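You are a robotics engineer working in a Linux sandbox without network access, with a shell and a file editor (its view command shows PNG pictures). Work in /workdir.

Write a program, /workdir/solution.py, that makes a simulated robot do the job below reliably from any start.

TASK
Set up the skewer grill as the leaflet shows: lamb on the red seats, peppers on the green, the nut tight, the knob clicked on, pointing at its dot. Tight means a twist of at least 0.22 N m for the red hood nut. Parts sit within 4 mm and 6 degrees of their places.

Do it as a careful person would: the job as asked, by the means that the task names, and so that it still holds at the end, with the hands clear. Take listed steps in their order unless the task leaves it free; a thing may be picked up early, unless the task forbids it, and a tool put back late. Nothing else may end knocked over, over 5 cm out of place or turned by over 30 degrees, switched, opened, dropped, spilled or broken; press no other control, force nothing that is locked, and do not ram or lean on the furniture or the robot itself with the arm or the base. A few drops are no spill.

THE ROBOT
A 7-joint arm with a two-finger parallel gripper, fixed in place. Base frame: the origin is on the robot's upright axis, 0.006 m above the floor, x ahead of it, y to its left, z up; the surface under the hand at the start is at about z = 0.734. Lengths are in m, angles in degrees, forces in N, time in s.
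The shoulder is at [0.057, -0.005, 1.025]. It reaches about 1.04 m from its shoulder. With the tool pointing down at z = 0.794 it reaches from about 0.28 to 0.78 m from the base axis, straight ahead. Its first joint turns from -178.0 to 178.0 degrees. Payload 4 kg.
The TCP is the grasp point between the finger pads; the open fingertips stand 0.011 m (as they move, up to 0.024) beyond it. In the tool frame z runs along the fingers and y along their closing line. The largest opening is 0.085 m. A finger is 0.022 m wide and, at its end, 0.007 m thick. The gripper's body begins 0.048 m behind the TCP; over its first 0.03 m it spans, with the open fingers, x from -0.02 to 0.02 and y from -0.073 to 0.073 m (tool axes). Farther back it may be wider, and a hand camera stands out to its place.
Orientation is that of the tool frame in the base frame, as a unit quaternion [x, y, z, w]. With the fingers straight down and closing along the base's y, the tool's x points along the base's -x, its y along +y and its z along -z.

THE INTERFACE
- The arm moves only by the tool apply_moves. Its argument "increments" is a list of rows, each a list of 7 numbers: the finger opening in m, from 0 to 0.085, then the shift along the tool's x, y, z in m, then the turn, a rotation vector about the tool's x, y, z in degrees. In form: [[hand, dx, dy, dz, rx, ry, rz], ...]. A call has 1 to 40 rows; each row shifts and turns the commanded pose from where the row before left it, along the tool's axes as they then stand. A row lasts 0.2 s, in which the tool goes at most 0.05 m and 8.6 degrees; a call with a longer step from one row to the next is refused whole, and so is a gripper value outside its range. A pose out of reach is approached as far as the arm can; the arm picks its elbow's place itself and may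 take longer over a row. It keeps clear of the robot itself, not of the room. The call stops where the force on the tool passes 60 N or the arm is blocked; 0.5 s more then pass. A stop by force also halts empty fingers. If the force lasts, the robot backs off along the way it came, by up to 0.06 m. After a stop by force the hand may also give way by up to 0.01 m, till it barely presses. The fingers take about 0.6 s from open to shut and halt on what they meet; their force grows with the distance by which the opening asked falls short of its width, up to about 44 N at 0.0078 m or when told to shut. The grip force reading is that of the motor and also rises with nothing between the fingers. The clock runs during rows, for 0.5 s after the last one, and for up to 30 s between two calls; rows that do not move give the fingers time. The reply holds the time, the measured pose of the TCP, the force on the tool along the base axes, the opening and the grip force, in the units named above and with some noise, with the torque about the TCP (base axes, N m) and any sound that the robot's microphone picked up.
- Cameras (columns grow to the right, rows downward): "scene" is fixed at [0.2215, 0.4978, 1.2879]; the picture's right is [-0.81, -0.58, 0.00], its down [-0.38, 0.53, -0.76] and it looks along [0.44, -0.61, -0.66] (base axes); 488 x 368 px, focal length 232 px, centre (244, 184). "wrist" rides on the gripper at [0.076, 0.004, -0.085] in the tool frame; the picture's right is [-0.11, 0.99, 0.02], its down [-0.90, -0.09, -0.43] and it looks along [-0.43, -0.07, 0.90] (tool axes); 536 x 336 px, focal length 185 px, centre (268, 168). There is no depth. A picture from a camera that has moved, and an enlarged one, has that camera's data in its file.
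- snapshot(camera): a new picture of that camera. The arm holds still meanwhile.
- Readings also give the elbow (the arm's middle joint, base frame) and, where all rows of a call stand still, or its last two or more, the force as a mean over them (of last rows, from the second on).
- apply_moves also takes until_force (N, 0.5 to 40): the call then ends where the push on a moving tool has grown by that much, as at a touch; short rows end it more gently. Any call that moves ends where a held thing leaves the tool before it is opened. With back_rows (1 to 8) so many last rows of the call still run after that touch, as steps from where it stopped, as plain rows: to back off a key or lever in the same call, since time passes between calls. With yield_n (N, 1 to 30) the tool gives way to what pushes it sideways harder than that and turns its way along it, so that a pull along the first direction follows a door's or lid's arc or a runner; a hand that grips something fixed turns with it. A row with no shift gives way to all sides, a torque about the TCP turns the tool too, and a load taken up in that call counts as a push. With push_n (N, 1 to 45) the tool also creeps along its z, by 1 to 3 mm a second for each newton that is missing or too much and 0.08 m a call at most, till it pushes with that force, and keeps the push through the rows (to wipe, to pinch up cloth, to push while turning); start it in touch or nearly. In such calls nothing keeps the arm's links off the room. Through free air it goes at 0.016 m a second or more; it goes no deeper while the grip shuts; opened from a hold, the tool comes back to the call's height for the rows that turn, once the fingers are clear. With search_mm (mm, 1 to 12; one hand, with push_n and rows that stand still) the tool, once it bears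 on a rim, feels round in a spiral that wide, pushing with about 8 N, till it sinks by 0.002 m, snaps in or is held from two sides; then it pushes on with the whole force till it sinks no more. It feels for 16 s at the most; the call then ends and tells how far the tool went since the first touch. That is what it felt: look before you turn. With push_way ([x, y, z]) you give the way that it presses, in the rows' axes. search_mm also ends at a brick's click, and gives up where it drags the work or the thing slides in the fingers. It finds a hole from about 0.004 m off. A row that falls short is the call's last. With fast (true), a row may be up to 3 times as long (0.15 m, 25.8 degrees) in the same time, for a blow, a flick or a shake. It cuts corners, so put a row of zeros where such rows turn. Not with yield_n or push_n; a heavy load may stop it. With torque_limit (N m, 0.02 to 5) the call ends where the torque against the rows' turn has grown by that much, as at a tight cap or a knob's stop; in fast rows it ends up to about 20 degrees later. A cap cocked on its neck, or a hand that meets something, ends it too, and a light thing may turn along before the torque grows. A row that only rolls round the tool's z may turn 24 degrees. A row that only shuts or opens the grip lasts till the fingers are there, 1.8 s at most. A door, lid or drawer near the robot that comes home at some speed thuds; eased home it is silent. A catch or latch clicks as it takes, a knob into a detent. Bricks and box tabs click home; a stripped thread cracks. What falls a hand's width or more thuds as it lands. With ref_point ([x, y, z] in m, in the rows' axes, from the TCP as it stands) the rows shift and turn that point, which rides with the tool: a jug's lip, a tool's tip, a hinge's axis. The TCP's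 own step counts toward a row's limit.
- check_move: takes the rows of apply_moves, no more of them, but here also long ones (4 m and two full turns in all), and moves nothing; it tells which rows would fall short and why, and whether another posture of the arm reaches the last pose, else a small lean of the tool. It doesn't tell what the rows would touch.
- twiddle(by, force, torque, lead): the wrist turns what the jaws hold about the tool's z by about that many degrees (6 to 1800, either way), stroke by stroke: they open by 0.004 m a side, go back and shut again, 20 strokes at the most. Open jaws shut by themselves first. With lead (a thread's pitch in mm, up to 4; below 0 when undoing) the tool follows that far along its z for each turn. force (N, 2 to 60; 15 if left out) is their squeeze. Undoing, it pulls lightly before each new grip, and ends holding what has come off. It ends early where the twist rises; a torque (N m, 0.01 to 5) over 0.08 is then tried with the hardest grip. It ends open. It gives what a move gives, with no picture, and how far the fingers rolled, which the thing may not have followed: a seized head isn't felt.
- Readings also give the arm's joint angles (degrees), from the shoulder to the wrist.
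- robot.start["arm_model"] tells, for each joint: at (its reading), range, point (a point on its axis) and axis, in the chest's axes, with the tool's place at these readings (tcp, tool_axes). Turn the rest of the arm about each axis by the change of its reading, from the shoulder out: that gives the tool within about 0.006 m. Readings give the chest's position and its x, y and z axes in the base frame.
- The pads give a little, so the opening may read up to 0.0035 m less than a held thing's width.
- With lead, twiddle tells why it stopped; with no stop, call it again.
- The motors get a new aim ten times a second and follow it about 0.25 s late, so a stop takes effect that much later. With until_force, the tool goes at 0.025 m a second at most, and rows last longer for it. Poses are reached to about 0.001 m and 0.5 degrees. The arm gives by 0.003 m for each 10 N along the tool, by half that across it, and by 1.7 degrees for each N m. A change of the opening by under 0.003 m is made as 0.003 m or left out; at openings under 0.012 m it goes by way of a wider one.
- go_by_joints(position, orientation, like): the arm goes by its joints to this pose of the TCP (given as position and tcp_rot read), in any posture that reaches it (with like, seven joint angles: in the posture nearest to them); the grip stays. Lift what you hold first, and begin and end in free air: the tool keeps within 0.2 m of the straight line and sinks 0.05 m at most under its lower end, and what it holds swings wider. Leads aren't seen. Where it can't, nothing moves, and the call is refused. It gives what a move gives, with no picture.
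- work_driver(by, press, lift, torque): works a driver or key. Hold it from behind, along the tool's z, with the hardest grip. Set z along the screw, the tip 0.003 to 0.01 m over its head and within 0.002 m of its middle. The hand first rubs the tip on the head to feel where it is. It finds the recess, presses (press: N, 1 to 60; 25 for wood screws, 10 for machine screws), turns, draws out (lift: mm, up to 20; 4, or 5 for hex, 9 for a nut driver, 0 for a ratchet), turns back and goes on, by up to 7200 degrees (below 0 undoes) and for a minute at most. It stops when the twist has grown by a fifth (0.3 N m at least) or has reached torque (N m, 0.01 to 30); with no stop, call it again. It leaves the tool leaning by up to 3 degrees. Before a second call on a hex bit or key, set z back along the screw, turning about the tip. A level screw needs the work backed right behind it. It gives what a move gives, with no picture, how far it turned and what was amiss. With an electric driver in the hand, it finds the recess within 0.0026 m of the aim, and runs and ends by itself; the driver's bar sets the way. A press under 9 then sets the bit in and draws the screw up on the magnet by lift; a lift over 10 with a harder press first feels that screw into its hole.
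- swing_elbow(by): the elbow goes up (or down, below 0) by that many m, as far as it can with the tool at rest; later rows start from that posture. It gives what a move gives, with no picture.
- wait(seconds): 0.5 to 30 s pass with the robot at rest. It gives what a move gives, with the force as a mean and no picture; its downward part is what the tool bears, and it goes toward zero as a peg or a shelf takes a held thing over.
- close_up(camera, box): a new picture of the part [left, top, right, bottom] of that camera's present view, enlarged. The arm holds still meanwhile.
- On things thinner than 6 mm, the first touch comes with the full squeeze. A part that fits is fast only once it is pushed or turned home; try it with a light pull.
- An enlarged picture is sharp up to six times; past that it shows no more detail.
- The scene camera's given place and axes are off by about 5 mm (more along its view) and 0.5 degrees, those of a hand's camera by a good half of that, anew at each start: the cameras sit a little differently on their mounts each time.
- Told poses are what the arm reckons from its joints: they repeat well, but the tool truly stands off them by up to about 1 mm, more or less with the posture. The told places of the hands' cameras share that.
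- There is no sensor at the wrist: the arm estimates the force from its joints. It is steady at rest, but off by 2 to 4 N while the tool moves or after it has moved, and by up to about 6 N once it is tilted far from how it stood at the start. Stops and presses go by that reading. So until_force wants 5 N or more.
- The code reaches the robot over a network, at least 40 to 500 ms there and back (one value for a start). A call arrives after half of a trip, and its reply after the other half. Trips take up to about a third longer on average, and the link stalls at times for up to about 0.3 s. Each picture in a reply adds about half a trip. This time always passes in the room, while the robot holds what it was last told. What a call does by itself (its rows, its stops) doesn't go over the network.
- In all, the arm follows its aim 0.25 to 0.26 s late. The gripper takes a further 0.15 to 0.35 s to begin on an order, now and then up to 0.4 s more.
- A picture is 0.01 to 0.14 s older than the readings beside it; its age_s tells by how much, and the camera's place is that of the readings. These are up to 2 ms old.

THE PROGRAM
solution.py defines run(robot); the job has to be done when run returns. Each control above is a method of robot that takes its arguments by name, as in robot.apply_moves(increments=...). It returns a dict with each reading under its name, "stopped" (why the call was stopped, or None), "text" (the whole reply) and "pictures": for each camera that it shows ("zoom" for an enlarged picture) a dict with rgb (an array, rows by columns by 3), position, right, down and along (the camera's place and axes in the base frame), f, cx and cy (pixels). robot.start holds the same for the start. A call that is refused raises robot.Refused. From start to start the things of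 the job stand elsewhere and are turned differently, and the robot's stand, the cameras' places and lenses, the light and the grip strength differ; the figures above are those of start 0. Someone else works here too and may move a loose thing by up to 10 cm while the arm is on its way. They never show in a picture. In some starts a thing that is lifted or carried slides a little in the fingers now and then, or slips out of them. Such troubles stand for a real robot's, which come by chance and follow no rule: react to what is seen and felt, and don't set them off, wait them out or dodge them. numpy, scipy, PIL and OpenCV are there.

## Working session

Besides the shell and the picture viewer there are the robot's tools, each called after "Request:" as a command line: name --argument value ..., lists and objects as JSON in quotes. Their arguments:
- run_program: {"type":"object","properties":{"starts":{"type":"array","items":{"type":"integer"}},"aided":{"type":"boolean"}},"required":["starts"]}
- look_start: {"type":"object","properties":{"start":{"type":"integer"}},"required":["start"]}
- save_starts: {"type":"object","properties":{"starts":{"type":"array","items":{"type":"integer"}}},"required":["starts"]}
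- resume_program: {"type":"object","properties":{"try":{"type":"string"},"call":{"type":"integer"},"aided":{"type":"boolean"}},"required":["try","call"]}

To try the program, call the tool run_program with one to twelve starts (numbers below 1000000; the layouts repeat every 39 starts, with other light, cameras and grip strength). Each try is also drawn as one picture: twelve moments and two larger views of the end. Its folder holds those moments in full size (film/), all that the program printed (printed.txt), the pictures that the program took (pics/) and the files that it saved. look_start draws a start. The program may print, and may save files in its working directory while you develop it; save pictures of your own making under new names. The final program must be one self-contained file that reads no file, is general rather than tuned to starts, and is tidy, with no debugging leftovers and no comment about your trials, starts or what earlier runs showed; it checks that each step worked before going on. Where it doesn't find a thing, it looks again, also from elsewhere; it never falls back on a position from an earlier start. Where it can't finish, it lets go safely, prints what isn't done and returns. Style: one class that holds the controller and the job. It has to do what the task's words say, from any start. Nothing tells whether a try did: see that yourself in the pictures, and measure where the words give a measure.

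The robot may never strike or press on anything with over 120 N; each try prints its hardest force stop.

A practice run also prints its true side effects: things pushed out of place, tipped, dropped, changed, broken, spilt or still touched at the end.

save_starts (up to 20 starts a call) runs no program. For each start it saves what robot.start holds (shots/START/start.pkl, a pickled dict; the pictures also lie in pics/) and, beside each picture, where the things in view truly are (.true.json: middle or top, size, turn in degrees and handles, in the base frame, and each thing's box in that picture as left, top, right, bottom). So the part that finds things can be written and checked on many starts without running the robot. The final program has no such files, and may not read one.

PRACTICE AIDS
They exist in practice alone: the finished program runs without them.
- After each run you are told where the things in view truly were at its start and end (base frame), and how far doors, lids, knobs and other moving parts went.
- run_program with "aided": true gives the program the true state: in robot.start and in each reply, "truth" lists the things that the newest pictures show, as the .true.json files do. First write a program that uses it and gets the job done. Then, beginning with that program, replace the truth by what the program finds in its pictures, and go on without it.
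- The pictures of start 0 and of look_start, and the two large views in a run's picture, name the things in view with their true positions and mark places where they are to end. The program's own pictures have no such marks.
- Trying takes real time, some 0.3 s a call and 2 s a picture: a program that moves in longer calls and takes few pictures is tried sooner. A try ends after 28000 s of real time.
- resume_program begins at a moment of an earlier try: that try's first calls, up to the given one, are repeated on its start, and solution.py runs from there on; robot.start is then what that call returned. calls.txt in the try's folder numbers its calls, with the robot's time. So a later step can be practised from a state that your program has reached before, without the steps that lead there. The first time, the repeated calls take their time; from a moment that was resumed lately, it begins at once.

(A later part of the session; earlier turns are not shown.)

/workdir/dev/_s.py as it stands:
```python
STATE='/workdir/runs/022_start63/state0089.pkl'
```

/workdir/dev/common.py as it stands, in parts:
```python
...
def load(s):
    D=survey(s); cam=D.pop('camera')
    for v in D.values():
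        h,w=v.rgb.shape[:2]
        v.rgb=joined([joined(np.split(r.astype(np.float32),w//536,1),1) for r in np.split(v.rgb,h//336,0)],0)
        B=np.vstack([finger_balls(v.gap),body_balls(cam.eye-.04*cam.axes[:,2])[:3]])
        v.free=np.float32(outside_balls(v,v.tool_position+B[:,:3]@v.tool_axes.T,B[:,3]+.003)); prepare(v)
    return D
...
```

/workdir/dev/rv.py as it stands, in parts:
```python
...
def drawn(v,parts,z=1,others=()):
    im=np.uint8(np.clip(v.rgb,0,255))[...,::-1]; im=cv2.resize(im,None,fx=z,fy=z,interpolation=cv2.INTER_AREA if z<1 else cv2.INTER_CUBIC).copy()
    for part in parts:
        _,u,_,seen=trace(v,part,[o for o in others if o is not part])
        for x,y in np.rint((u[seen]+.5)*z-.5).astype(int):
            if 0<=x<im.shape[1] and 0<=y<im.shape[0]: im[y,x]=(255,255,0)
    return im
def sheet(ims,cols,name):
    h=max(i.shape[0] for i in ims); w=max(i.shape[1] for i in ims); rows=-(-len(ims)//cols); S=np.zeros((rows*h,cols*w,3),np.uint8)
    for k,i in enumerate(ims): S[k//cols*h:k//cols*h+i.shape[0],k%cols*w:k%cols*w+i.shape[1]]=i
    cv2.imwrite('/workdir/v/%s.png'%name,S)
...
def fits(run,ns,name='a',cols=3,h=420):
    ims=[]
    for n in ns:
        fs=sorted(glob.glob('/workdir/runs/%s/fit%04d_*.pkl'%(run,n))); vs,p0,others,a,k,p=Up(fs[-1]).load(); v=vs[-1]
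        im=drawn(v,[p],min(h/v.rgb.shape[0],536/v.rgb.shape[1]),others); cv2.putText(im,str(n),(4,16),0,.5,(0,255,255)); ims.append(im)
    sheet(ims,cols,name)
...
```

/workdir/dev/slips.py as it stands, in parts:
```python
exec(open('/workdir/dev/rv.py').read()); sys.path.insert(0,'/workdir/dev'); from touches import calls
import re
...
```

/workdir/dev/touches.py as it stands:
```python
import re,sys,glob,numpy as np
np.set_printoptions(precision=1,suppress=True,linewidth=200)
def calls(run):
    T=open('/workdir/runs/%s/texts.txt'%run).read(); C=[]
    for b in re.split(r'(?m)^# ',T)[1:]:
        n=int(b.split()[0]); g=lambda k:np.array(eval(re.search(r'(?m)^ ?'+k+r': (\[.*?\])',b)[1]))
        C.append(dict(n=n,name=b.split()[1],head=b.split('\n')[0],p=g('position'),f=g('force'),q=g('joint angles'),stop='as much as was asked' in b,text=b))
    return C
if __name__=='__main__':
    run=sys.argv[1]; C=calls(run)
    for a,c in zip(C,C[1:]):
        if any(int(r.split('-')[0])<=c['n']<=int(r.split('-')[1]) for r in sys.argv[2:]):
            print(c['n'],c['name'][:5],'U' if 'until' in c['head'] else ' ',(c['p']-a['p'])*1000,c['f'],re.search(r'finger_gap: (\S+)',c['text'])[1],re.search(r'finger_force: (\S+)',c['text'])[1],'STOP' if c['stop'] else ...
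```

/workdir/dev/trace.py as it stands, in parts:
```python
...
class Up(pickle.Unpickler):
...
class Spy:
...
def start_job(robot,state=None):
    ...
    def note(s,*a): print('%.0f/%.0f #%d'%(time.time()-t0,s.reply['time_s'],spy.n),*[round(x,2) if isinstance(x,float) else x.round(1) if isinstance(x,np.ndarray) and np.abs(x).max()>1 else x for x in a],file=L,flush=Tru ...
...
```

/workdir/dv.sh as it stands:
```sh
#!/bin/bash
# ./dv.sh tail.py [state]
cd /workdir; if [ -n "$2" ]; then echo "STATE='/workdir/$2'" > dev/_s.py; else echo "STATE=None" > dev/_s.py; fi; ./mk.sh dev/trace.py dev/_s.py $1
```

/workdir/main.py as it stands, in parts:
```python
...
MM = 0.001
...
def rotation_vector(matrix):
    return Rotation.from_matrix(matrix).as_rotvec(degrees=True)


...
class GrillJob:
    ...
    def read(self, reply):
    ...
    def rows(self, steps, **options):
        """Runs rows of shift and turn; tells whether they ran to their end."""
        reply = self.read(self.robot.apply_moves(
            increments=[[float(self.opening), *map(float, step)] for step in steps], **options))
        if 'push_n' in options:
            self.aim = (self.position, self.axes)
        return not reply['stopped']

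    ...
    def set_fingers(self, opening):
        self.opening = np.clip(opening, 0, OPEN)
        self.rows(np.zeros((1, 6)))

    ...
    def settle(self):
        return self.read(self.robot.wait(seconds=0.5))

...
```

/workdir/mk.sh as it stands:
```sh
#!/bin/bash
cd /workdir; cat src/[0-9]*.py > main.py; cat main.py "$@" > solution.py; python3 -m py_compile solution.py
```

```bash
cd /workdir && cut -d' ' -f2- runs/025_start63/log.txt | cut -c1-170 | tail -n +14
```

```text
#149 height -2.53
#153 sits nut 0.77 [ 0.43  -0.718 -0.93 ] 1.25
#153 state saved
#157 nut 0.74 [ 0.872 -0.941 -0.   ]
#160 down None [-0.1, 0.0, -0.2] roll -0.1 F [-1.1, 0.3, 1.4] T [0.04, -0.06, 0.0] 0.05 0.0 [6.0, 0.0, -53.0]
#161 back None [0.3, 0.2, 0.6] roll -48.2 F [-0.5, -1.2, -0.6] T [0.27, -0.05, -0.01] 0.05 0.1 [-16.0, -37.0, -21.0]
#162 free 0.08 True [-0.1, -0.4, 0.1] roll 0.4 F [-0.2, -1.8, 0.3] T [0.42, -0.05, 0.01] 0.05 0.0 [5.0, 0.0, -53.0]
#164 back None [-0.1, 0.4, -0.0] roll -48.3 F [0.1, -0.7, -0.1] T [0.09, -0.03, -0.11] 0.05 0.0 [-16.0, -37.0, -21.0]
  call 165 apply_moves {'stopped': 'stopped in row 2: the torque grew by the amount asked; the commanded pose is now the measured one'} F [-0.2, -0.6, 0.1]
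#165 free 0.12 False [-0.3, 0.7, -0.9] roll -35.3 F [-0.2, -0.6, 0.1] T [0.09, 0.1, 0.14] 0.05 0.0 [-11.0, -27.0, -29.0]
#167 back None [0.0, -0.4, -0.9] roll -48.0 F [-0.6, -2.2, -0.2] T [0.34, 0.04, 0.06] 0.05 0.1 [-24.0, -55.0, -30.0]
#168 free 0.16 True [0.2, -0.9, 0.2] roll 0.4 F [0.4, -0.1, 1.2] T [0.02, 0.21, -0.08] 0.05 0.1 [-6.0, -19.0, -62.0]
#170 back None [0.1, -0.8, -0.0] roll -48.0 F [-0.8, -0.8, -0.9] T [0.25, 0.09, -0.01] 0.05 0.1 [-24.0, -55.0, -30.0]
#171 free 0.22 True [-0.1, -0.6, 0.0] roll 0.6 F [0.6, -0.3, -0.3] T [0.2, 0.22, -0.1] 0.05 0.1 [-6.0, -18.0, -61.0]
#174 shut None [-0.0, 1.3, 0.3] roll -59.8 F [-1.6, 0.5, -0.9] T [0.47, -0.01, 0.11] 0.03 23.8 [-27.0, -64.0, -23.0]
#175 stroke 0 True [-1.7, -0.1, -0.7] roll 60.3 F [-3.2, -0.2, 1.5] T [0.16, 0.08, 0.06] 0.03 24.0 [22.0, 27.0, -102.0]
#179 stroke 1 True [-1.4, 0.3, -1.7] roll 60.7 F [-3.0, -0.6, 0.8] T [0.17, 0.02, 0.08] 0.03 23.5 [22.0, 28.0, -102.0]
#183 stroke 2 True [-1.5, -0.4, -2.4] roll 60.5 F [-3.3, 1.7, 0.9] T [0.03, 0.08, 0.04] 0.03 23.4 [22.0, 28.0, -102.0]
#187 stroke 3 True [-1.5, -0.2, -2.7] roll 60.3 F [-4.1, 1.2, 1.4] T [0.3, 0.09, -0.03] 0.03 23.4 [22.0, 28.0, -102.0]
#190 shut None [-0.4, 1.2, -2.4] roll -59.8 F [-1.6, 1.4, 0.3] T [0.23, -0.09, 0.08] 0.03 24.2 [-27.0, -63.0, -23.0]
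#191 stroke 4 True [-1.4, 0.3, -3.4] roll 60.6 F [-3.5, -1.5, 0.0] T [0.15, 0.02, 0.19] 0.03 23.1 [22.0, 28.0, -102.0]
#195 stroke 5 True [-1.4, 0.1, -4.0] roll 60.6 F [-3.5, 0.2, -0.8] T [0.16, -0.01, 0.03] 0.03 23.2 [22.0, 28.0, -102.0]
#199 stroke 6 True [-1.3, 0.0, -4.3] roll 60.5 F [-4.1, -0.6, 0.7] T [0.2, 0.09, -0.06] 0.03 23.4 [22.0, 28.0, -102.0]
#203 stroke 7 True [-1.3, 0.5, -4.3] roll 60.7 F [-4.6, 0.1, 1.6] T [0.04, 0.04, 0.01] 0.03 19.2 [22.0, 28.0, -102.0]
#206 shut None [-0.4, 1.1, -4.5] roll -59.8 F [-2.1, 1.8, 2.0] T [0.29, 0.07, 0.08] 0.03 18.7 [-27.0, -63.0, -23.0]
#207 stroke 8 True [-1.5, 0.3, -5.4] roll 60.6 F [-5.0, -0.8, 0.7] T [0.39, 0.04, 0.07] 0.03 19.3 [22.0, 28.0, -102.0]
#211 stroke 9 True [-1.2, 0.5, -6.2] roll 60.3 F [-4.5, 0.7, 0.2] T [0.28, -0.07, -0.1] 0.03 19.2 [22.0, 28.0, -102.0]
#215 stroke 10 True [-1.1, 0.4, -6.5] roll 60.4 F [-4.2, 0.9, 0.8] T [0.1, 0.08, 0.06] 0.03 18.8 [22.0, 28.0, -102.0]
#219 stroke 11 True [-1.5, -0.5, -7.8] roll 60.3 F [-3.4, 1.2, 0.5] T [0.0, 0.13, 0.03] 0.03 19.6 [22.0, 28.0, -102.0]
#222 shut None [-0.2, 1.3, -7.0] roll -59.8 F [-0.8, 1.4, -0.6] T [0.5, 0.28, 0.17] 0.03 19.4 [-27.0, -63.0, -23.0]
#223 stroke 12 True [-1.3, 0.0, -8.2] roll 60.5 F [-4.3, -1.1, -0.1] T [0.1, 0.05, 0.0] 0.03 19.1 [22.0, 28.0, -102.0]
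#227 stroke 13 True [-1.6, -0.3, -8.5] roll 60.5 F [-2.6, 1.9, 0.3] T [-0.01, 0.26, 0.11] 0.03 18.8 [22.0, 28.0, -102.0]
  call 231 apply_moves {'stopped': 'stopped in row 2: the torque grew by the amount asked; the commanded pose is now the measured one'} F [-1.1, 0.1, 0.4]
#231 stroke 14 False [-0.5, 0.9, -8.6] roll -45.1 F [-1.1, 0.1, 0.4] T [0.02, -0.23, 0.0] 0.03 19.3 [-24.0, -53.0, -32.0]
#232 rest None [-0.4, 0.9, -8.6] roll -45.2 F [-1.4, -0.5, 0.4] T [0.17, -0.22, -0.04] 0.03 18.5 [-24.0, -53.0, -32.0]
#233 open None [0.0, 0.0, -8.5] roll -45.2 F [-0.7, -0.5, -1.2] T [0.12, -0.09, 0.01] 0.04 0.0 [-24.0, -53.0, -32.0]
#234 hard None [-0.1, 0.8, -8.4] roll -45.4 F [1.0, 0.6, -0.6] T [0.32, -0.12, 0.03] 0.03 49.0 [-24.0, -53.0, -32.0]
#235 slow None [-0.1, 0.7, -8.4] roll -44.0 F [1.3, 1.3, -1.3] T [0.36, -0.07, 0.04] 0.03 49.1 [-24.0, -53.0, -33.0]
#236 slow None [-0.1, 0.7, -8.4] roll -42.1 F [0.8, 3.1, -0.7] T [0.05, -0.28, 0.07] 0.03 49.1 [-24.0, -52.0, -35.0]
#237 slow None [-0.1, 0.7, -8.4] roll -40.9 F [1.6, 3.3, -0.9] T [-0.05, -0.09, 0.1] 0.03 48.2 [-23.0, -52.0, -36.0]
#238 slow None [-0.1, 0.6, -8.5] roll -39.4 F [1.4, 2.2, -1.4] T [0.1, -0.13, 0.06] 0.03 47.8 [-23.0, -51.0, -37.0]
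#239 slow None [-0.2, 0.6, -8.5] roll -37.9 F [1.3, 2.8, -0.5] T [0.25, -0.1, 0.0] 0.03 48.7 [-23.0, -51.0, -38.0]
#240 slow None [-0.1, 0.6, -8.5] roll -36.2 F [1.1, 2.4, -0.6] T [0.29, -0.1, 0.02] 0.03 49.2 [-23.0, -50.0, -40.0]
#241 slow None [-0.1, 0.5, -8.5] roll -34.8 F [1.3, 1.8, -1.0] T [0.21, -0.2, 0.02] 0.03 48.5 [-23.0, -50.0, -41.0]
#242 slow None [-0.1, 0.5, -8.5] roll -33.3 F [1.5, 2.1, -0.9] T [0.35, 0.0, -0.02] 0.03 49.4 [-22.0, -50.0, -42.0]
#243 slow None [-0.2, 0.5, -8.5] roll -31.9 F [2.4, 2.3, -0.5] T [0.16, 0.13, -0.01] 0.03 48.4 [-22.0, -49.0, -43.0]
#244 slow None [-0.2, 0.5, -8.5] roll -30.5 F [1.7, 1.9, 0.1] T [0.21, -0.02, -0.03] 0.03 48.7 [-22.0, -49.0, -44.0]
#245 slow None [-0.2, 0.4, -8.5] roll -28.6 F [1.3, 2.0, -0.8] T [0.25, -0.06, 0.07] 0.03 48.6 [-22.0, -48.0, -46.0]
#246 slow None [-0.2, 0.4, -8.5] roll -27.1 F [-1.9, 1.8, -1.1] T [0.55, -0.17, 0.04] 0.03 48.8 [-22.0, -48.0, -47.0]
#247 slow None [-0.2, 0.4, -8.5] roll -26.0 F [0.7, 3.2, -0.9] T [0.27, 0.05, 0.01] 0.03 48.8 [-22.0, -47.0, -48.0]
#248 slow None [-0.2, 0.4, -8.5] roll -24.6 F [-2.4, 2.1, -0.6] T [0.54, 0.04, 0.01] 0.03 48.9 [-21.0, -47.0, -50.0]
#249 slow None [-0.2, 0.3, -8.6] roll -22.7 F [-1.0, 2.7, 0.0] T [0.37, 0.2, 0.09] 0.03 48.6 [-21.0, -46.0, -51.0]
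#250 slow None [-0.2, 0.3, -8.6] roll -21.4 F [-2.0, 1.8, -0.2] T [0.56, -0.05, 0.05] 0.03 48.4 [-21.0, -46.0, -52.0]
#251 slow None [-0.2, 0.3, -8.7] roll -19.9 F [-1.9, 3.3, -0.4] T [0.37, -0.06, 0.1] 0.03 48.8 [-21.0, -46.0, -53.0]
#252 slow None [-0.2, 0.3, -8.4] roll -18.3 F [-1.1, 3.5, -0.1] T [0.4, -0.02, 0.12] 0.03 48.6 [-21.0, -45.0, -55.0]
#253 slow None [-0.2, 0.3, -8.4] roll -16.7 F [-1.5, 2.9, -0.1] T [0.44, -0.08, 0.15] 0.03 49.2 [-20.0, -45.0, -56.0]
#254 slow None [-0.3, 0.3, -8.3] roll -15.3 F [-1.1, 2.2, 0.1] T [0.48, -0.06, 0.15] 0.03 48.9 [-21.0, -46.0, -58.0]
#255 slow None [-0.3, 0.3, -8.4] roll -13.8 F [0.3, 2.5, 0.5] T [0.49, 0.17, 0.22] 0.03 49.1 [-21.0, -45.0, -59.0]
#256 slow None [-0.3, 0.2, -8.4] roll -12.2 F [0.1, 3.8, 1.2] T [0.35, 0.15, 0.21] 0.03 48.7 [-20.0, -45.0, -61.0]
#257 slow None [-0.3, 0.2, -8.5] roll -10.8 F [-1.0, 2.9, 0.2] T [0.47, 0.04, 0.17] 0.03 49.2 [-20.0, -44.0, -62.0]
#258 slow None [-0.3, 0.2, -8.5] roll -9.3 F [-1.7, 3.2, -0.6] T [0.24, -0.12, 0.17] 0.03 48.4 [-20.0, -44.0, -63.0]
#259 slow None [-0.3, 0.2, -8.5] roll -7.9 F [-1.0, 2.4, -1.0] T [0.46, 0.08, 0.18] 0.03 49.0 [-20.0, -44.0, -64.0]
#260 open None [-0.4, -0.9, -8.7] roll -7.8 F [-0.4, -0.4, -1.1] T [0.18, -0.07, 0.17] 0.04 0.1 [-20.0, -44.0, -64.0]
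#262 hard None [-0.3, 0.7, -8.1] roll -37.9 F [-0.8, 2.3, 0.0] T [0.03, -0.18, -0.02] 0.03 49.1 [-24.0, -53.0, -40.0]
#263 limit True [-0.4, 0.3, -8.4] roll -8.0 F [-0.9, 3.2, -0.1] T [-0.03, -0.06, 0.13] 0.03 48.8 [-20.0, -45.0, -65.0]
#264 rest None [-0.4, 0.3, -8.4] roll -8.0 F [-0.9, 3.1, 0.0] T [-0.01, -0.06, 0.12] 0.03 49.0 [-20.0, -45.0, -65.0]
```

```bash
cd /workdir && tail -5 runs/025_start63/calls.txt; cat > dev/t_nut4.py <<'E'

def run(robot):
    j,L=start_job(robot,STATE)
    def show(tag,ok=None):
        r=j.reply; j.note(tag,ok,((j.position-p0)/MM).round(1).tolist(),'roll %.1f'%rotation_vector(a0.T@j.axes)[2],'F',r['force'],'Tz',r['torque'][2],r['finger_force'])
    try:
        j.settle(); j.aim=p0,a0=j.position,j.axes; j.opening=0
        def roll(deg,n,**o): return j.rows([[0,0,0,0,0,deg/n]]*n,**o)
        def back(d): j.set_fingers(.043); roll(-d,6); j.set_fingers(0)
        back(45)
        for k in range(12):
            T=[]
            for i in range(12):
                roll(7.5,1); T.append(j.reply['torque'][2])
            show('stroke',T)
            if max(T)>.5: break
            back(90)
        for lim in (.25,.33,.33,.4,.5):
            back(rotation_vector(a0.T@j.axes)[2]+45); show('before'); show('lim %.2f'%lim,roll(90,12,torque_limit=lim))
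        j.set_fingers(.05); j.rows([[0,0,-.02,0,0,0]]*4); j.settle(); p0,a0=j.position,j.axes
        for step in ([0,0,-.00004,0,0,0],[0,0,-.00016,0,0,0],[0,0,0,0,0,.04],[0,0,0,0,0,.16],[0,0,0,0,0,.104],[0,0,0,0,0,.106]):
            j.rows([step]*40); j.settle(); show(str(step)); p0,a0=j.position,j.axes
    except BaseException: traceback.print_exc(file=L)
    L.close()
E
./dv.sh dev/t_nut4.py runs/025_start63/state0153.pkl
```

```text
263 371.8 s apply_moves
264 372.9 s wait
265 374.1 s apply_moves
266 375.7 s apply_moves
267 376.9 s wait
```

Request:
resume_program --try "025_start63" --call 264

```text
start 63: the program ran to its end; ended at 506 s after 81 calls; force stops 0; side effects: none; picture: runs/026_start63/film.png
truly, at the start (base frame, m): skewer grill middle [0.529, 0.044, 0.848], turned -81.0 degrees; drip cup middle [0.436, 0.37, 0.757], turned -57.0 degrees; drip cup middle [0.438, 0.291, 0.757], turned -152.0 degrees; drip cup middle [0.479, 0.22, 0.757], turned 9.0 degrees; drip cup middle [0.573, 0.374, 0.757], turned -147.0 degrees; drip cup middle [0.542, 0.319, 0.757], turned 29.0 degrees; drip cup middle [0.565, 0.232, 0.757], turned 173.0 degrees; lamb skewer middle [0.709, -0.069, 0.748], turned 50.0 degrees; pepper skewer middle [0.73, -0.189, 0.75], turned -148.0 degrees; lamb skewer middle [0.649, -0.142, 0.818], turned -78.0 degrees; pepper skewer middle [0.637, -0.303, 0.758], turned -178.0 degrees; lamb skewer middle [0.658, -0.187, 0.818], turned -78.0 degrees; pepper skewer middle [0.769, -0.257, 0.753], turned -4.0 degrees; heater guard middle [0.771, 0.365, 0.798], turned 57.0 degrees; grill hood middle [0.436, -0.198, 0.756], turned 150.0 degrees; red hood nut middle [0.612, 0.267, 0.752], turned 51.0 degrees
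truly, at the end (base frame, m): skewer grill middle [0.529, 0.045, 0.848], turned -81.0 degrees; drip cup middle [0.436, 0.37, 0.757], turned -57.0 degrees; drip cup middle [0.438, 0.291, 0.757], turned -152.0 degrees; drip cup middle [0.479, 0.22, 0.757], turned 9.0 degrees; drip cup middle [0.573, 0.374, 0.757], turned -147.0 degrees; drip cup middle [0.542, 0.319, 0.757], turned 29.0 degrees; drip cup middle [0.565, 0.232, 0.757], turned 173.0 degrees; lamb skewer middle [0.709, -0.069, 0.748], turned 50.0 degrees; pepper skewer middle [0.73, -0.189, 0.75], turned -148.0 degrees; lamb skewer middle [0.649, -0.142, 0.818], turned -78.0 degrees; pepper skewer middle [0.637, -0.303, 0.758], turned -178.0 degrees; lamb skewer middle [0.658, -0.187, 0.818], turned -78.0 degrees; pepper skewer middle [0.769, -0.257, 0.753], turned -4.0 degrees; heater guard middle [0.771, 0.365, 0.798], turned 57.0 degrees; grill hood middle [0.557, 0.048, 0.94], turned -143.0 degrees; red hood nut middle [0.556, 0.049, 0.966], turned -54.0 degrees
```

```bash
cd /workdir && cut -d' ' -f2- runs/026_start63/log.txt | cut -c1-190
```

```text
#169 stroke [0.05, 0.12, 0.15, 0.18, 0.09, 0.11, 0.02, 0.07, 0.0, -0.01, -0.02, 0.04] [-0.2, 0.2, -0.1] roll 45.0 F [0.1, 0.6, 0.4] Tz 0.04 48.8
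#184 stroke [0.09, -0.04, 0.06, 0.0, 0.08, 0.07, 0.0, 0.03, 0.07, 0.11, 0.14, 0.2] [-0.4, 0.1, 0.1] roll 44.9 F [-3.0, -0.2, 0.5] Tz 0.2 48.8
#199 stroke [0.49, 0.39, 0.33, 0.68, 0.94, 0.8, 0.57, 0.26, 0.81, 0.74, 0.53, 0.13] [0.1, 0.1, -0.0] roll 44.7 F [0.3, 1.3, -0.2] Tz 0.13 48.7
#202 before None [0.3, 0.2, 0.1] roll -44.7 F [-1.1, -0.5, 1.4] Tz -0.07 48.9
  call 203 apply_moves {'stopped': 'stopped in row 2: the torque grew by the amount asked; the commanded pose is now the measured one'} F [-0.8, -0.7, 0.7]
#203 lim 0.25 False [0.5, -0.3, 0.0] roll -41.7 F [-0.8, -0.7, 0.7] Tz -0.47 49.3
#206 before None [0.4, -0.1, 0.2] roll -45.7 F [-0.8, 0.5, 1.3] Tz -0.16 48.6
  call 207 apply_moves {'stopped': 'stopped in row 2: the torque grew by the amount asked; the commanded pose is now the measured one'} F [-0.8, 0.5, 0.1]
#207 lim 0.33 False [0.3, 0.0, 0.1] roll -41.1 F [-0.8, 0.5, 0.1] Tz -0.62 47.0
#210 before None [0.2, 0.4, 0.3] roll -45.8 F [0.4, 0.6, 0.1] Tz -0.18 49.3
  call 211 apply_moves {'stopped': 'stopped in row 2: the torque grew by the amount asked; the commanded pose is now the measured one'} F [0.2, -0.4, 0.1]
#211 lim 0.33 False [0.2, 0.4, 0.3] roll -41.0 F [0.2, -0.4, 0.1] Tz -0.38 48.5
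#214 before None [0.2, 0.4, 0.3] roll -46.0 F [0.3, -0.7, 1.1] Tz -0.14 48.3
  call 215 apply_moves {'stopped': 'stopped in row 3: the torque grew by the amount asked; the commanded pose is now the measured one'} F [1.1, 1.2, -0.3]
#215 lim 0.40 False [0.2, 0.4, 0.3] roll -40.3 F [1.1, 1.2, -0.3] Tz -0.31 46.7
#218 before None [-0.0, 0.9, 0.1] roll -45.0 F [-1.6, -0.1, -1.0] Tz 0.01 48.7
  call 219 apply_moves {'stopped': 'stopped in row 3: the torque grew by the amount asked; the commanded pose is now the measured one'} F [1.1, -0.9, 0.0]
#219 lim 0.50 False [-0.0, 1.0, 0.2] roll -39.9 F [1.1, -0.9, 0.0] Tz -0.13 48.5
#224 [0, 0, -4e-05, 0, 0, 0] None [0.0, -0.1, 0.1] roll -0.0 F [-1.0, -0.1, -2.2] Tz -0.18 0.1
#226 [0, 0, -0.00016, 0, 0, 0] None [0.2, -0.2, 8.0] roll 0.0 F [-0.3, 1.3, -1.8] Tz -0.07 0.2
#228 [0, 0, 0, 0, 0, 0.04] None [-0.0, 0.0, -0.1] roll 1.5 F [0.1, 0.8, 0.0] Tz -0.02 0.0
#230 [0, 0, 0, 0, 0, 0.16] None [0.1, -0.1, 0.1] roll 6.5 F [-0.7, 0.5, 0.1] Tz -0.01 0.0
#232 [0, 0, 0, 0, 0, 0.104] None [-0.0, 0.1, 0.4] roll 3.9 F [-0.1, 1.4, 0.1] Tz 0.14 0.1
#234 [0, 0, 0, 0, 0, 0.106] None [-0.0, 0.1, -0.8] roll 4.5 F [0.2, 0.7, -0.2] Tz 0.03 0.1
```

```bash
cd /workdir && sed -n 50,89p src/30_shapes.py; ./lg 024_start64 024_start22 024_start31 024_start12 024_start33| cut -c1-230 | head -90
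```

```text
def hidden_by(piece, points, eye, behind=0.0):
    """Whether a piece stands between the eye and points, or at most 'behind' them."""
    start, way = points - piece.at, unit(eye - points)
    steps = (piece.bounds[:, None] - start) / (way + 1e-12)
    enters, leaves = steps.min(0).max(1), steps.max(0).min(1)
    hidden = (enters < leaves) & (leaves > -behind)
    if piece.profile is None or not hidden.any():
        return hidden
    start, way = start[hidden], way[hidden]
    first, span = piece.profile[:-1, None], np.diff(piece.profile, axis=0)[:, None]
    radial, axial = piece.normals.T[..., None]
    offset = dot(piece.normals[:, None], first) - axial * start[:, 2]
    a = radial ** 2 * dot(way[:, :2], way[:, :2]) - (axial * way[:, 2]) ** 2
    b = radial ** 2 * dot(way[:, :2], start[:, :2]) + offset * axial * way[:, 2]
    c = radial ** 2 * dot(start[:, :2], start[:, :2]) - offset ** 2
    root = np.sqrt(np.maximum(b * b - a * c, 0))
    steps = np.array([-b - root, -b + root]) / (a + 1e-15)
    hits = start + steps[..., None] * way
    hits = np.stack([norm(hits[..., :2]), hits[..., 2]], -1) - first
    miss = norm(hits - span * np.clip(dot(hits, span) / dot(span, span), 0, 1)[..., None])
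    hidden[hidden] = np.any((miss < 1e-6) & (steps > -behind), (0, 1))
    return hidden


def outline(shape, eye, spacing):
    """Points and tangents of a shape's edges that are seen from an eye in its own frame."""
    def lifted(edges):
        return edges[:, :3] + 0.2 * MM * edges[:, 6:]

    rows = []
    for piece in shape:
        if piece.drawn:
            edges = piece_edges(piece, eye - piece.at, spacing) + np.append(piece.at, np.zeros(6))
            rows.append(edges[~hidden_by(piece, lifted(edges), eye, 1.0)] if piece.drawn == 'contour' else edges)
    rows = np.vstack(rows)
    for piece in shape:
        rows = rows[~hidden_by(piece, lifted(rows), eye)]
    return rows[:, :3], rows[:, 3:6]

== 024_start64 1680/1362 refused 2
#89 16 parts 
  ok: cup@89 cup@116
call 138 {'row 4: the force on the tool passed its limit at 60 N (the readings are from after the stop)'} F [1.9, -0.1, 0.1]
call 139 {'row 1: the force on the tool passed its limit at 60 N (the readings are from after the stop)'} F [-0.7, -0.6, 1.8]
  ok: cup@142 cup@168 cup@194 cup@222
#239 hold 0.7 [-1.9 -0.2 0.5] [0.4 -5.7 -0.1]
  ok: gua@248 lam@278 pep@315 pep@355 lam@395
#409 hold 0.74 [7.5 0.1 10.] [0. 0. -0.]
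  ok: lam@436 pep*@472 +p pep@515 hoo@577 nut@614 r2331 kno@654
#671 hold 0.83 [0.769 -0.09 -0.378] [0.5 3.1 -0.]
#675 height 8.16
call 676 {'row 6: sank', 'went': [-0.0004, -0.0001, -0.0067]} F [1.5, 1.2, 3.0]
#677 searched 1.14
#693 pointer 0.8 [0.323 -0.547 -0.317] 0.55
#709 END [] cpu 140 mem 704
== 024_start22 2009/1812 refused 2
#89 16 parts 
  ok: cup@89 cup@117 cup@145 cup@169 cup@194 cup@222 gua@249 lam@282 pep@319 lam@356 lam@394 pep@432 pep*@476 +p pep@523
#553 height 27.51
  ok: hoo@602 nut@640 r2613 kno*@678
#690 hold 0.69 [-0.812 0.124 0.522] [-0.2 -4.2 0.5]
  ok: +k kno@720
#726 pregrasp 0.78 0.0 [0.001 0. 0.002]
#726 MISHAP things near the knob are not where they were
#750 inspect 0.52 [-1.1 -2. 0.] -0.58
  ok: kno@774
#780 pregrasp 0.73 0.0 [-0.003 0.013 0.064]
#780 MISHAP things near the knob are not where they were
  ok: kno@828
#834 pregrasp 0.75 0.0 [-0.002 0.005 0.015]
#834 MISHAP things near the knob are not where they were
  ok: kno@884
#890 pregrasp 0.73 0.0 [0.008 -0.008 0.228]
#890 MISHAP things near the knob are not where they were
  ok: kno@939
#945 pregrasp 0.76 0.0 [0.024 0.025 -0.001]
#945 MISHAP things near the knob are not where they were
  ok: kno@993
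#999 pregrasp 0.75 0.0 [-0.005 -0.003 0.087]
#999 MISHAP things near the knob are not where they were
#1001 END ['knob'] cpu 170 mem 729
== 024_start31 1908/1482 refused 0
#88 16 parts lea:0.37/31 cup:0.49/2 cup:0.48/1 cup:0.46/0
  ok: cup@88 cup@114 cup@140 cup@164 cup@189 cup@214 gua@240 lam@270 pep@305 lam@343
#356 hold 0.82 [11.8 -0.3 12.2] [-0. -0. 0.]
  ok: lam@380 pep@418
#442 point 0.5 [-3.3 1.2 0.4]
  ok: pep@461 hoo@526
call 535 {'row 9: the held thing left the tool'} F [0.1, -2.1, -1.0]
#535 MISHAP the hood slipped out of the fingers
  ok: +h hoo@584 nut@621
#640 grill 0.31 389 [1. -0.3 0.]
  ok: r1993 kno@660
#682 height 8.3
call 683 {'row 6: sank', 'went': [-0.0007, -0.0006, -0.0078]} F [-1.7, -0.4, -0.9]
#684 searched 0.32
#702 pointer 0.68 [-1. 0.1 0.5] -4.12
#719 END [] cpu 241 mem 726
== 024_start12 1660/1279 refused 1
#89 16 parts 
  ok: cup@89 cup@117 cup@145 cup@171 cup@196
#218 height 3.22
  ok: cup@222 gua@250 lam@280 pep@315
#338 hold 0.61 [-2.2 0. 4.6] [0. -0. -0.]
  ok: lam@352 pep@392 lam@429 pep*@471 +p pep@519 hoo@584
#590 pregrasp 0.56 0.15 [-0.011 -0.008 -0.034]
#590 MISHAP things near the hood are not where they were
  ok: hoo@638 nut@675 r2574 kno@717
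#738 height 7.22
call 739 {'row 6: sank', 'went': [-0.0005, -0.0004, 0.0001]} F [0.0, 0.9, 2.2]
#740 searched 0.74
#759 pointer 0.75 [-0.8 -0.7 1.1] -2.87
#775 END [] cpu 153 mem 721
== 024_start33 1590/1300 refused 0
#89 16 parts 
  ok: cup@89 cup@115 cup@143
#161 grill 0.43 640 [-1.1 -2.3 0.]
  ok: cup@169 cup@196 cup@223
#242 grill 0.55 794 [0.9 1.8 0.]
  ok: gua@250 lam@285 pep@321 lam@358
#383 grill 0.52 1003 [0.1 1.8 0.]
  ok: pep@396
#423 grill 0.53 947 [0.4 -1.9 -0.]
  ok: lam@436 pep*@473 +p pep@521 hoo@582 nut@620
#642 grill 0.26 324 [-0.8 -1.6 0.]
  ok: r2021 kno@661
#679 grill 0.46 601 [2.4 0. 0.]
#682 height 9.55
call 683 {'row 6: sank', 'went': [-0.0012, -0.0001, -0.0086]} F [-2.7, -0.8, 4.6]
```

```bash
cd /workdir && python dev/touches.py 024_start64 128-142; ./lg -a 116 142 024_start64 | cut -c1-150; ./tx 024_start64 137 139 | cut -c1-330; echo; python dev/touches.py 024_start22 548-560 625-637;  ./lg -a 540 640 024_start22 | grep -v sits | cut -c1-150; grep -e " grill " -e inspect -e pointer -e "sits [nkh]" runs/024_start33/log.txt | cut -d' ' -f2- | cut -c1-80
```

```text
128 wait   [ 0.   0.  -0.4] [2.5 0.3 1.1] 0.0424 41.4 
130 go_by   [ 236.3 -187.1  152.7] [1.8 0.6 0.4] 0.0421 39.9 
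131 go_by   [ -35.7  -30.  -152.1] [ 1.8  0.3 -0.6] 0.0421 40.8 
132 wait   [ 0.2 -0.2  0.5] [ 1.2 -0.3  0.2] 0.0421 40.7 
135 apply U [ -0.5   2.5 -14.6] [ 1.8 -0.3  2.1] 0.0421 40.9 
136 wait   [ 0.1 -0.1  0.4] [ 1.9 -0.4  2. ] 0.0421 40.8 
137 apply U [ -0.2  -1.8 -12.9] [-0.3 -0.1  1.7] 0.0421 41.0 
138 apply U [0.6 0.8 0.8] [ 1.9 -0.1  0.1] 0.0424 40.9 
139 apply   [-0.4 -0.4 -0.8] [-0.7 -0.6  1.8] 0.0516 0.1 
140 apply   [10.6 12.8 53. ] [ 0.8  1.9 -0.2] 0.0516 0.1 
141 wait   [ 0.2 -0.4 -0.3] [1.  1.9 0. ] 0.0516 0.1 
== 024_start64 1680/1362 refused 0
#116 sits cup 0.73 [-0.681 -0.092 0.021] 0.68
#116 PLAN cup [0.336 0.47 0.756] -10.28 [-0.055 0.032 0.04] [-0.309 0. -0.951]
#122 pregrasp 0.65 0.76 [0.01 -0.152 0.651]
#129 hold 0.8 [-0.493 -0.112 0.401] [0.364 -0.673 -0.112]
#133 hold 0.61 [-0.443 -0.972 -0.643] [2.6 -0.2 -0.8]
#134 grill 0.55 567 [-0.59 0.583 0.]
call 138 apply_moves {'stopped': 'stopped in row 4: the force on the tool passed its limit at 60 N (the readings are from after the stop); the command
#138 height 1.97
call 139 apply_moves {'stopped': 'stopped in row 1: the force on the tool passed its limit at 60 N (the readings are from after the stop); the command
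call 140 apply_moves {'stops so far': '2, the hardest at 60 N'} F [0.8, 1.9, -0.2]
call 141 wait {'stops so far': '2, the hardest at 60 N'} F [1.0, 1.9, 0.0]
#142 sits cup 0.67 [0.2 1. 0.6] 0.69
#142 PLAN cup [0.273 0.417 0.756] -10.22 [-0. -0.064 0.04] [-0.309 0. -0.951]
call 143 go_by_joints {'stops so far': '2, the hardest at 60 N'} F [0.8, 1.0, -0.7]
call 144 go_by_joints {'stops so far': '2, the hardest at 60 N'} F [3.4, 1.1, 1.2]
call 145 apply_moves {'stops so far': '2, the hardest at 60 N'} F [2.4, 1.0, 0.2]
137 mv {(7, [0.0, 0.0004, -0.0, 0.0018, 0.0, 0.0, 0.0]), 'until_force': 6} time_s: 245.9 position: [0.5351, 0.255, 0.8174] force: [-0.3, -0.1, 1.7] torque: [-0.22, -0.21, 0.19] gap: 0.0421 force: 41.0 
138 mv {(5, [0.0, 0.0005, -0.0001, 0.0016, 0.0, 0.0, 0.0]), 'until_force': 6} time_s: 247.5 position: [0.5357, 0.2558, 0.8182] force: [1.9, -0.1, 0.1] torque: [-0.16, 0.33, 0.07] gap: 0.0424 force: 40.9 stops so far: 1, the hardest at 60 N stopped in row 4: the force on the tool passed its limit at 60 N (the readings are from af
139 mv {(1, [0.0514, 0.0, 0.0, 0.0, 0.0, 0.0, 0.0])} time_s: 248.5 position: [0.5353, 0.2554, 0.8174] force: [-0.7, -0.6, 1.8] torque: [0.02, -0.14, 0.11] gap: 0.0516 force: 0.1 stops so far: 2, the hardest at 60 N stopped in row 1: the force on the tool passed its limit at 60 N (the readings are from after the stop); the comman

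551 apply U [  0.2   1.5 -14.6] [ 1.2 -0.7 -0.9] 0.0116 18.4 
552 wait   [ 0.1 -0.1  0.1] [ 1.1 -0.6 -0.9] 0.0116 18.6 
553 apply U [ 0.7  0.3 -3.9] [ 1.5 -0.4  0.5] 0.0116 17.9 STOP
554 apply   [ 0.   0.  13.6] [ 1.3 -0.1 -1.1] 0.0116 18.0 
555 go_by   [-85.9 -81.3 104.9] [ 1.4 -0.7 -1.2] 0.0116 18.0 
556 wait   [0.2 0.2 0. ] [ 1.4 -0.8 -1.5] 0.0116 18.4 
559 go_by   [  80.    80.6 -100.6] [ 0.  -0.6 -0.6] 0.0116 17.5 
560 wait   [ 0.1 -0.1  0.1] [ 0.  -0.6 -0.6] 0.0116 18.0 
629 apply U [  0.   -0.1 -14.6] [-0.5 -0.8 -0.7] 0.0332 45.7 
630 wait   [0.1 0.1 0.4] [-0.6 -0.8 -0.7] 0.0332 46.1 
631 apply U [ -0.3  -0.5 -12.6] [-0.3 -0.1 -1.3] 0.0332 45.7 
632 apply U [ -0.1   0.  -24.1] [ 0.4 -0.5 -1.6] 0.0332 45.0 
633 apply U [ 0.1  0.1 -5.3] [ 0.  -0.6  0. ] 0.0332 45.7 STOP
634 apply   [0.1 0.  0. ] [ 0.6 -0.5 -0.4] 0.0428 0.0 
635 apply   [ 0.   0.1 55. ] [-0.7 -1.8 -0.7] 0.0428 0.2 
636 wait   [ 0.1 -0.2 -0.5] [-0.6 -1.8 -0.8] 0.0428 0.1 
== 024_start22 2009/1812 refused 0
#545 hold 0.71 [-0.099 -0.224 0.355] [0. 0. -0.]
#545 point 0.68 [-6.5 -0.2 0.3]
#549 hold 0.73 [0.06 0.085 -0.28] [0. -0. -0.]
#550 grill 0.58 584 [0.6 1.2 0.]
call 553 apply_moves {'stopped': 'touch'} F [1.5, -0.4, 0.5]
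#553 height 27.51
#558 hold 0.76 [0.306 -0.441 -0.285] [0. -0. -0.]
#558 point 0.77 [1.4 0.5 0.]
#562 hold 0.73 [-0.154 0.23 0.4] [0. -0. -0.]
#563 grill 0.55 624 [0.6 1.5 0.]
call 568 apply_moves {'stopped': 'touch'} F [1.1, 0.0, -0.3]
#568 height 1.8
#571 after
#602 inspect 0.56 [0.564 -0.535 0.] -0.23
#602 PLAN hood [0.424 -0.126 0.757] -8.72 [0. 0. 0.188] [-0. 0. -1.]
#608 pregrasp 0.73 0.77 [0.187 -0.016 0.299]
#618 hold 0.81 [0.753 -0.086 -0.177] [-0.014 0.325 0.]
#626 hold 0.78 [-0.017 0.036 0.04] [0.077 0.093 -0.]
call 633 apply_moves {'stopped': 'touch'} F [0.0, -0.6, 0.0]
#633 height 1.72
#640 PLAN nut [0.588 0.424 0.747] -7.45 [0. 0. 0.226] [-0. 0. -1.]
#107 grill 0.5 362 [-1.3 -0.6  0. ]
#135 grill 0.4 433 [-1.5 -0.6  0. ]
#161 grill 0.43 640 [-1.1 -2.3  0. ]
#188 grill 0.48 665 [-1.3  1.7  0. ]
#215 grill 0.51 772 [ 0.9 -1.4  0. ]
#242 grill 0.55 794 [0.9 1.8 0. ]
#308 grill 0.63 486 [-0.916  0.758  0.   ]
#345 grill 0.53 532 [-0.2  1.5  0. ]
#383 grill 0.52 1003 [0.1 1.8 0. ]
#423 grill 0.53 947 [ 0.4 -1.9 -0. ]
#460 grill 0.57 338 [ 0.787  0.998 -0.   ]
#543 grill 0.46 593 [ 0.7  1.2 -0. ]
#582 inspect 0.56 [-0.166  0.249  0.   ] -0.01
#582 sits hood 0.1 [ 0.5 -0.1 -1.6] 0.16
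#620 sits hood 0.79 [-0.9 -0.2  2.2] 0.12
#642 grill 0.26 324 [-0.8 -1.6  0. ]
#649 sits nut 0.82 [ 0.382 -0.579  0.068] 1.3
#652 sits nut 0.81 [ 0.491 -0.635  0.059] 1.05
#661 sits nut 0.82 [ 0.2 -0.5  1.1] 1.11
#679 grill 0.46 601 [2.4 0.  0. ]
#688 sits knob 0.79 [ 0.507 -0.081  0.474] 1.65
#700 pointer 0.83 [-0.041  0.344  0.95 ] -1.24
```

```bash
cd /workdir && grep -e "sits hood" -e "height" -e " grill " runs/025_start63/log.txt; grep -h "sits hood 0.[5-9]" runs/02[24]*/log.txt | cut -d' ' -f3-; grep "PLAN hood" runs/024_start12/log.txt; python dev/touches.py 024_start77 854-859 973-979; python - <<'E'
exec(open('/workdir/dev/rv.py').read())
ims=[]
for run,n in (('024_start77',853),('024_start77',972),('024_start12',590),('024_start33',642),('024_start64',134),('024_start64',142)):
    fs=sorted(glob.glob('/workdir/runs/%s/fit%04d_*.pkl'%(run,n))); vs,p0,others,a,k,p=Up(fs[0]).load(); v=vs[-1]
    im=drawn(v,[p],min(400/v.rgb.shape[0],536/v.rgb.shape[1]),others); cv2.putText(im,run+' '+str(n),(4,16),0,.5,(0,255,255)); ims.append(im)
sheet(ims,3,'a')
E
```

```text
42/167 #119 height 1.27
46/171 #126 sits hood 0.68 [ 0.4 -0.4  1.3] 0.14
67/195 #145 grill 0.49 367 [ 0.406 -0.709  0.   ]
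74/202 #149 height -2.53
sits hood 0.71 [-1.2 -0.7  2.2] 0.18
sits hood 0.74 [-0.4 -0.4  1.9] 0.19
sits hood 0.8 [0.491 0.46  0.355] 0.23
sits hood 0.71 [ 0.2 -0.1  1.1] 0.13
sits hood 0.8 [-0.1 -0.4  2.5] 0.02
sits hood 0.7 [-0.5 -0.2  2.9] 0.06
sits hood 0.6 [-0.5  0.6  2.4] 0.25
sits hood 0.58 [-0.6 -0.4  2.1] 0.21
sits hood 0.8 [0.2 0.1 1.7] 0.09
sits hood 0.76 [-0.1 -0.6  1.5] 0.08
sits hood 0.68 [0.8 0.3 2.5] 0.08
sits hood 0.79 [-0.9 -0.2  2.2] 0.12
sits hood 0.77 [-0.1 -0.4  1.2] 0.08
sits hood 0.72 [-0.2  0.1  2.6] 0.05
951/784 #584 PLAN hood [ 0.41  -0.149  0.756] -8.72 [0.    0.    0.188] [-0.  0. -1.]
1007/852 #638 PLAN hood [ 0.415 -0.149  0.755] -8.48 [0.    0.    0.188] [-0.  0. -1.]
854 apply   [ -4.9  13.3 -14.8] [-1.1 -0.9 -1.9] 0.0435 0.1 
855 apply U [ -5.7  20.1 -24. ] [-0.5 -0.2 -0.4] 0.0435 0.0 
856 apply U [-0.2  3.2 -0.8] [-0.4  1.1  1.2] 0.0432 0.1 STOP
857 apply   [-0.2 -2.3 -0.3] [ 0.1  1.  -0.4] 0.0435 0.0 
858 apply   [-0.2  0.4  0.1] [ 0.   0.7 -1.5] 0.0435 0.0 
859 apply   [ 10.  -35.4  38.8] [ 0.1  0.7 -1.2] 0.0435 0.0 
973 apply   [ -4.    7.1 -18.8] [ 0.3 -0.3 -1.7] 0.0435 0.0 
974 apply U [ -6.2  11.  -30.2] [ 0.  -0.2 -0.6] 0.0435 0.0 
975 apply U [-1.1  2.6 -3.8] [-0.4  0.1  0.1] 0.0435 0.1 STOP
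976 apply   [-0.5 -0.6  0. ] [ 0.4  0.7 -0.7] 0.0435 0.0 
977 apply   [2.7 0.5 5.2] [1.  0.4 4.4] 0.0122 40.8 
978 apply   [-0.2 -0.2 -0.1] [-0.5  0.6 -1.7] 0.0435 0.1 
979 apply   [  8.5 -21.4  45.8] [-0.2  0.1 -2.9] 0.0435 0.1 
```

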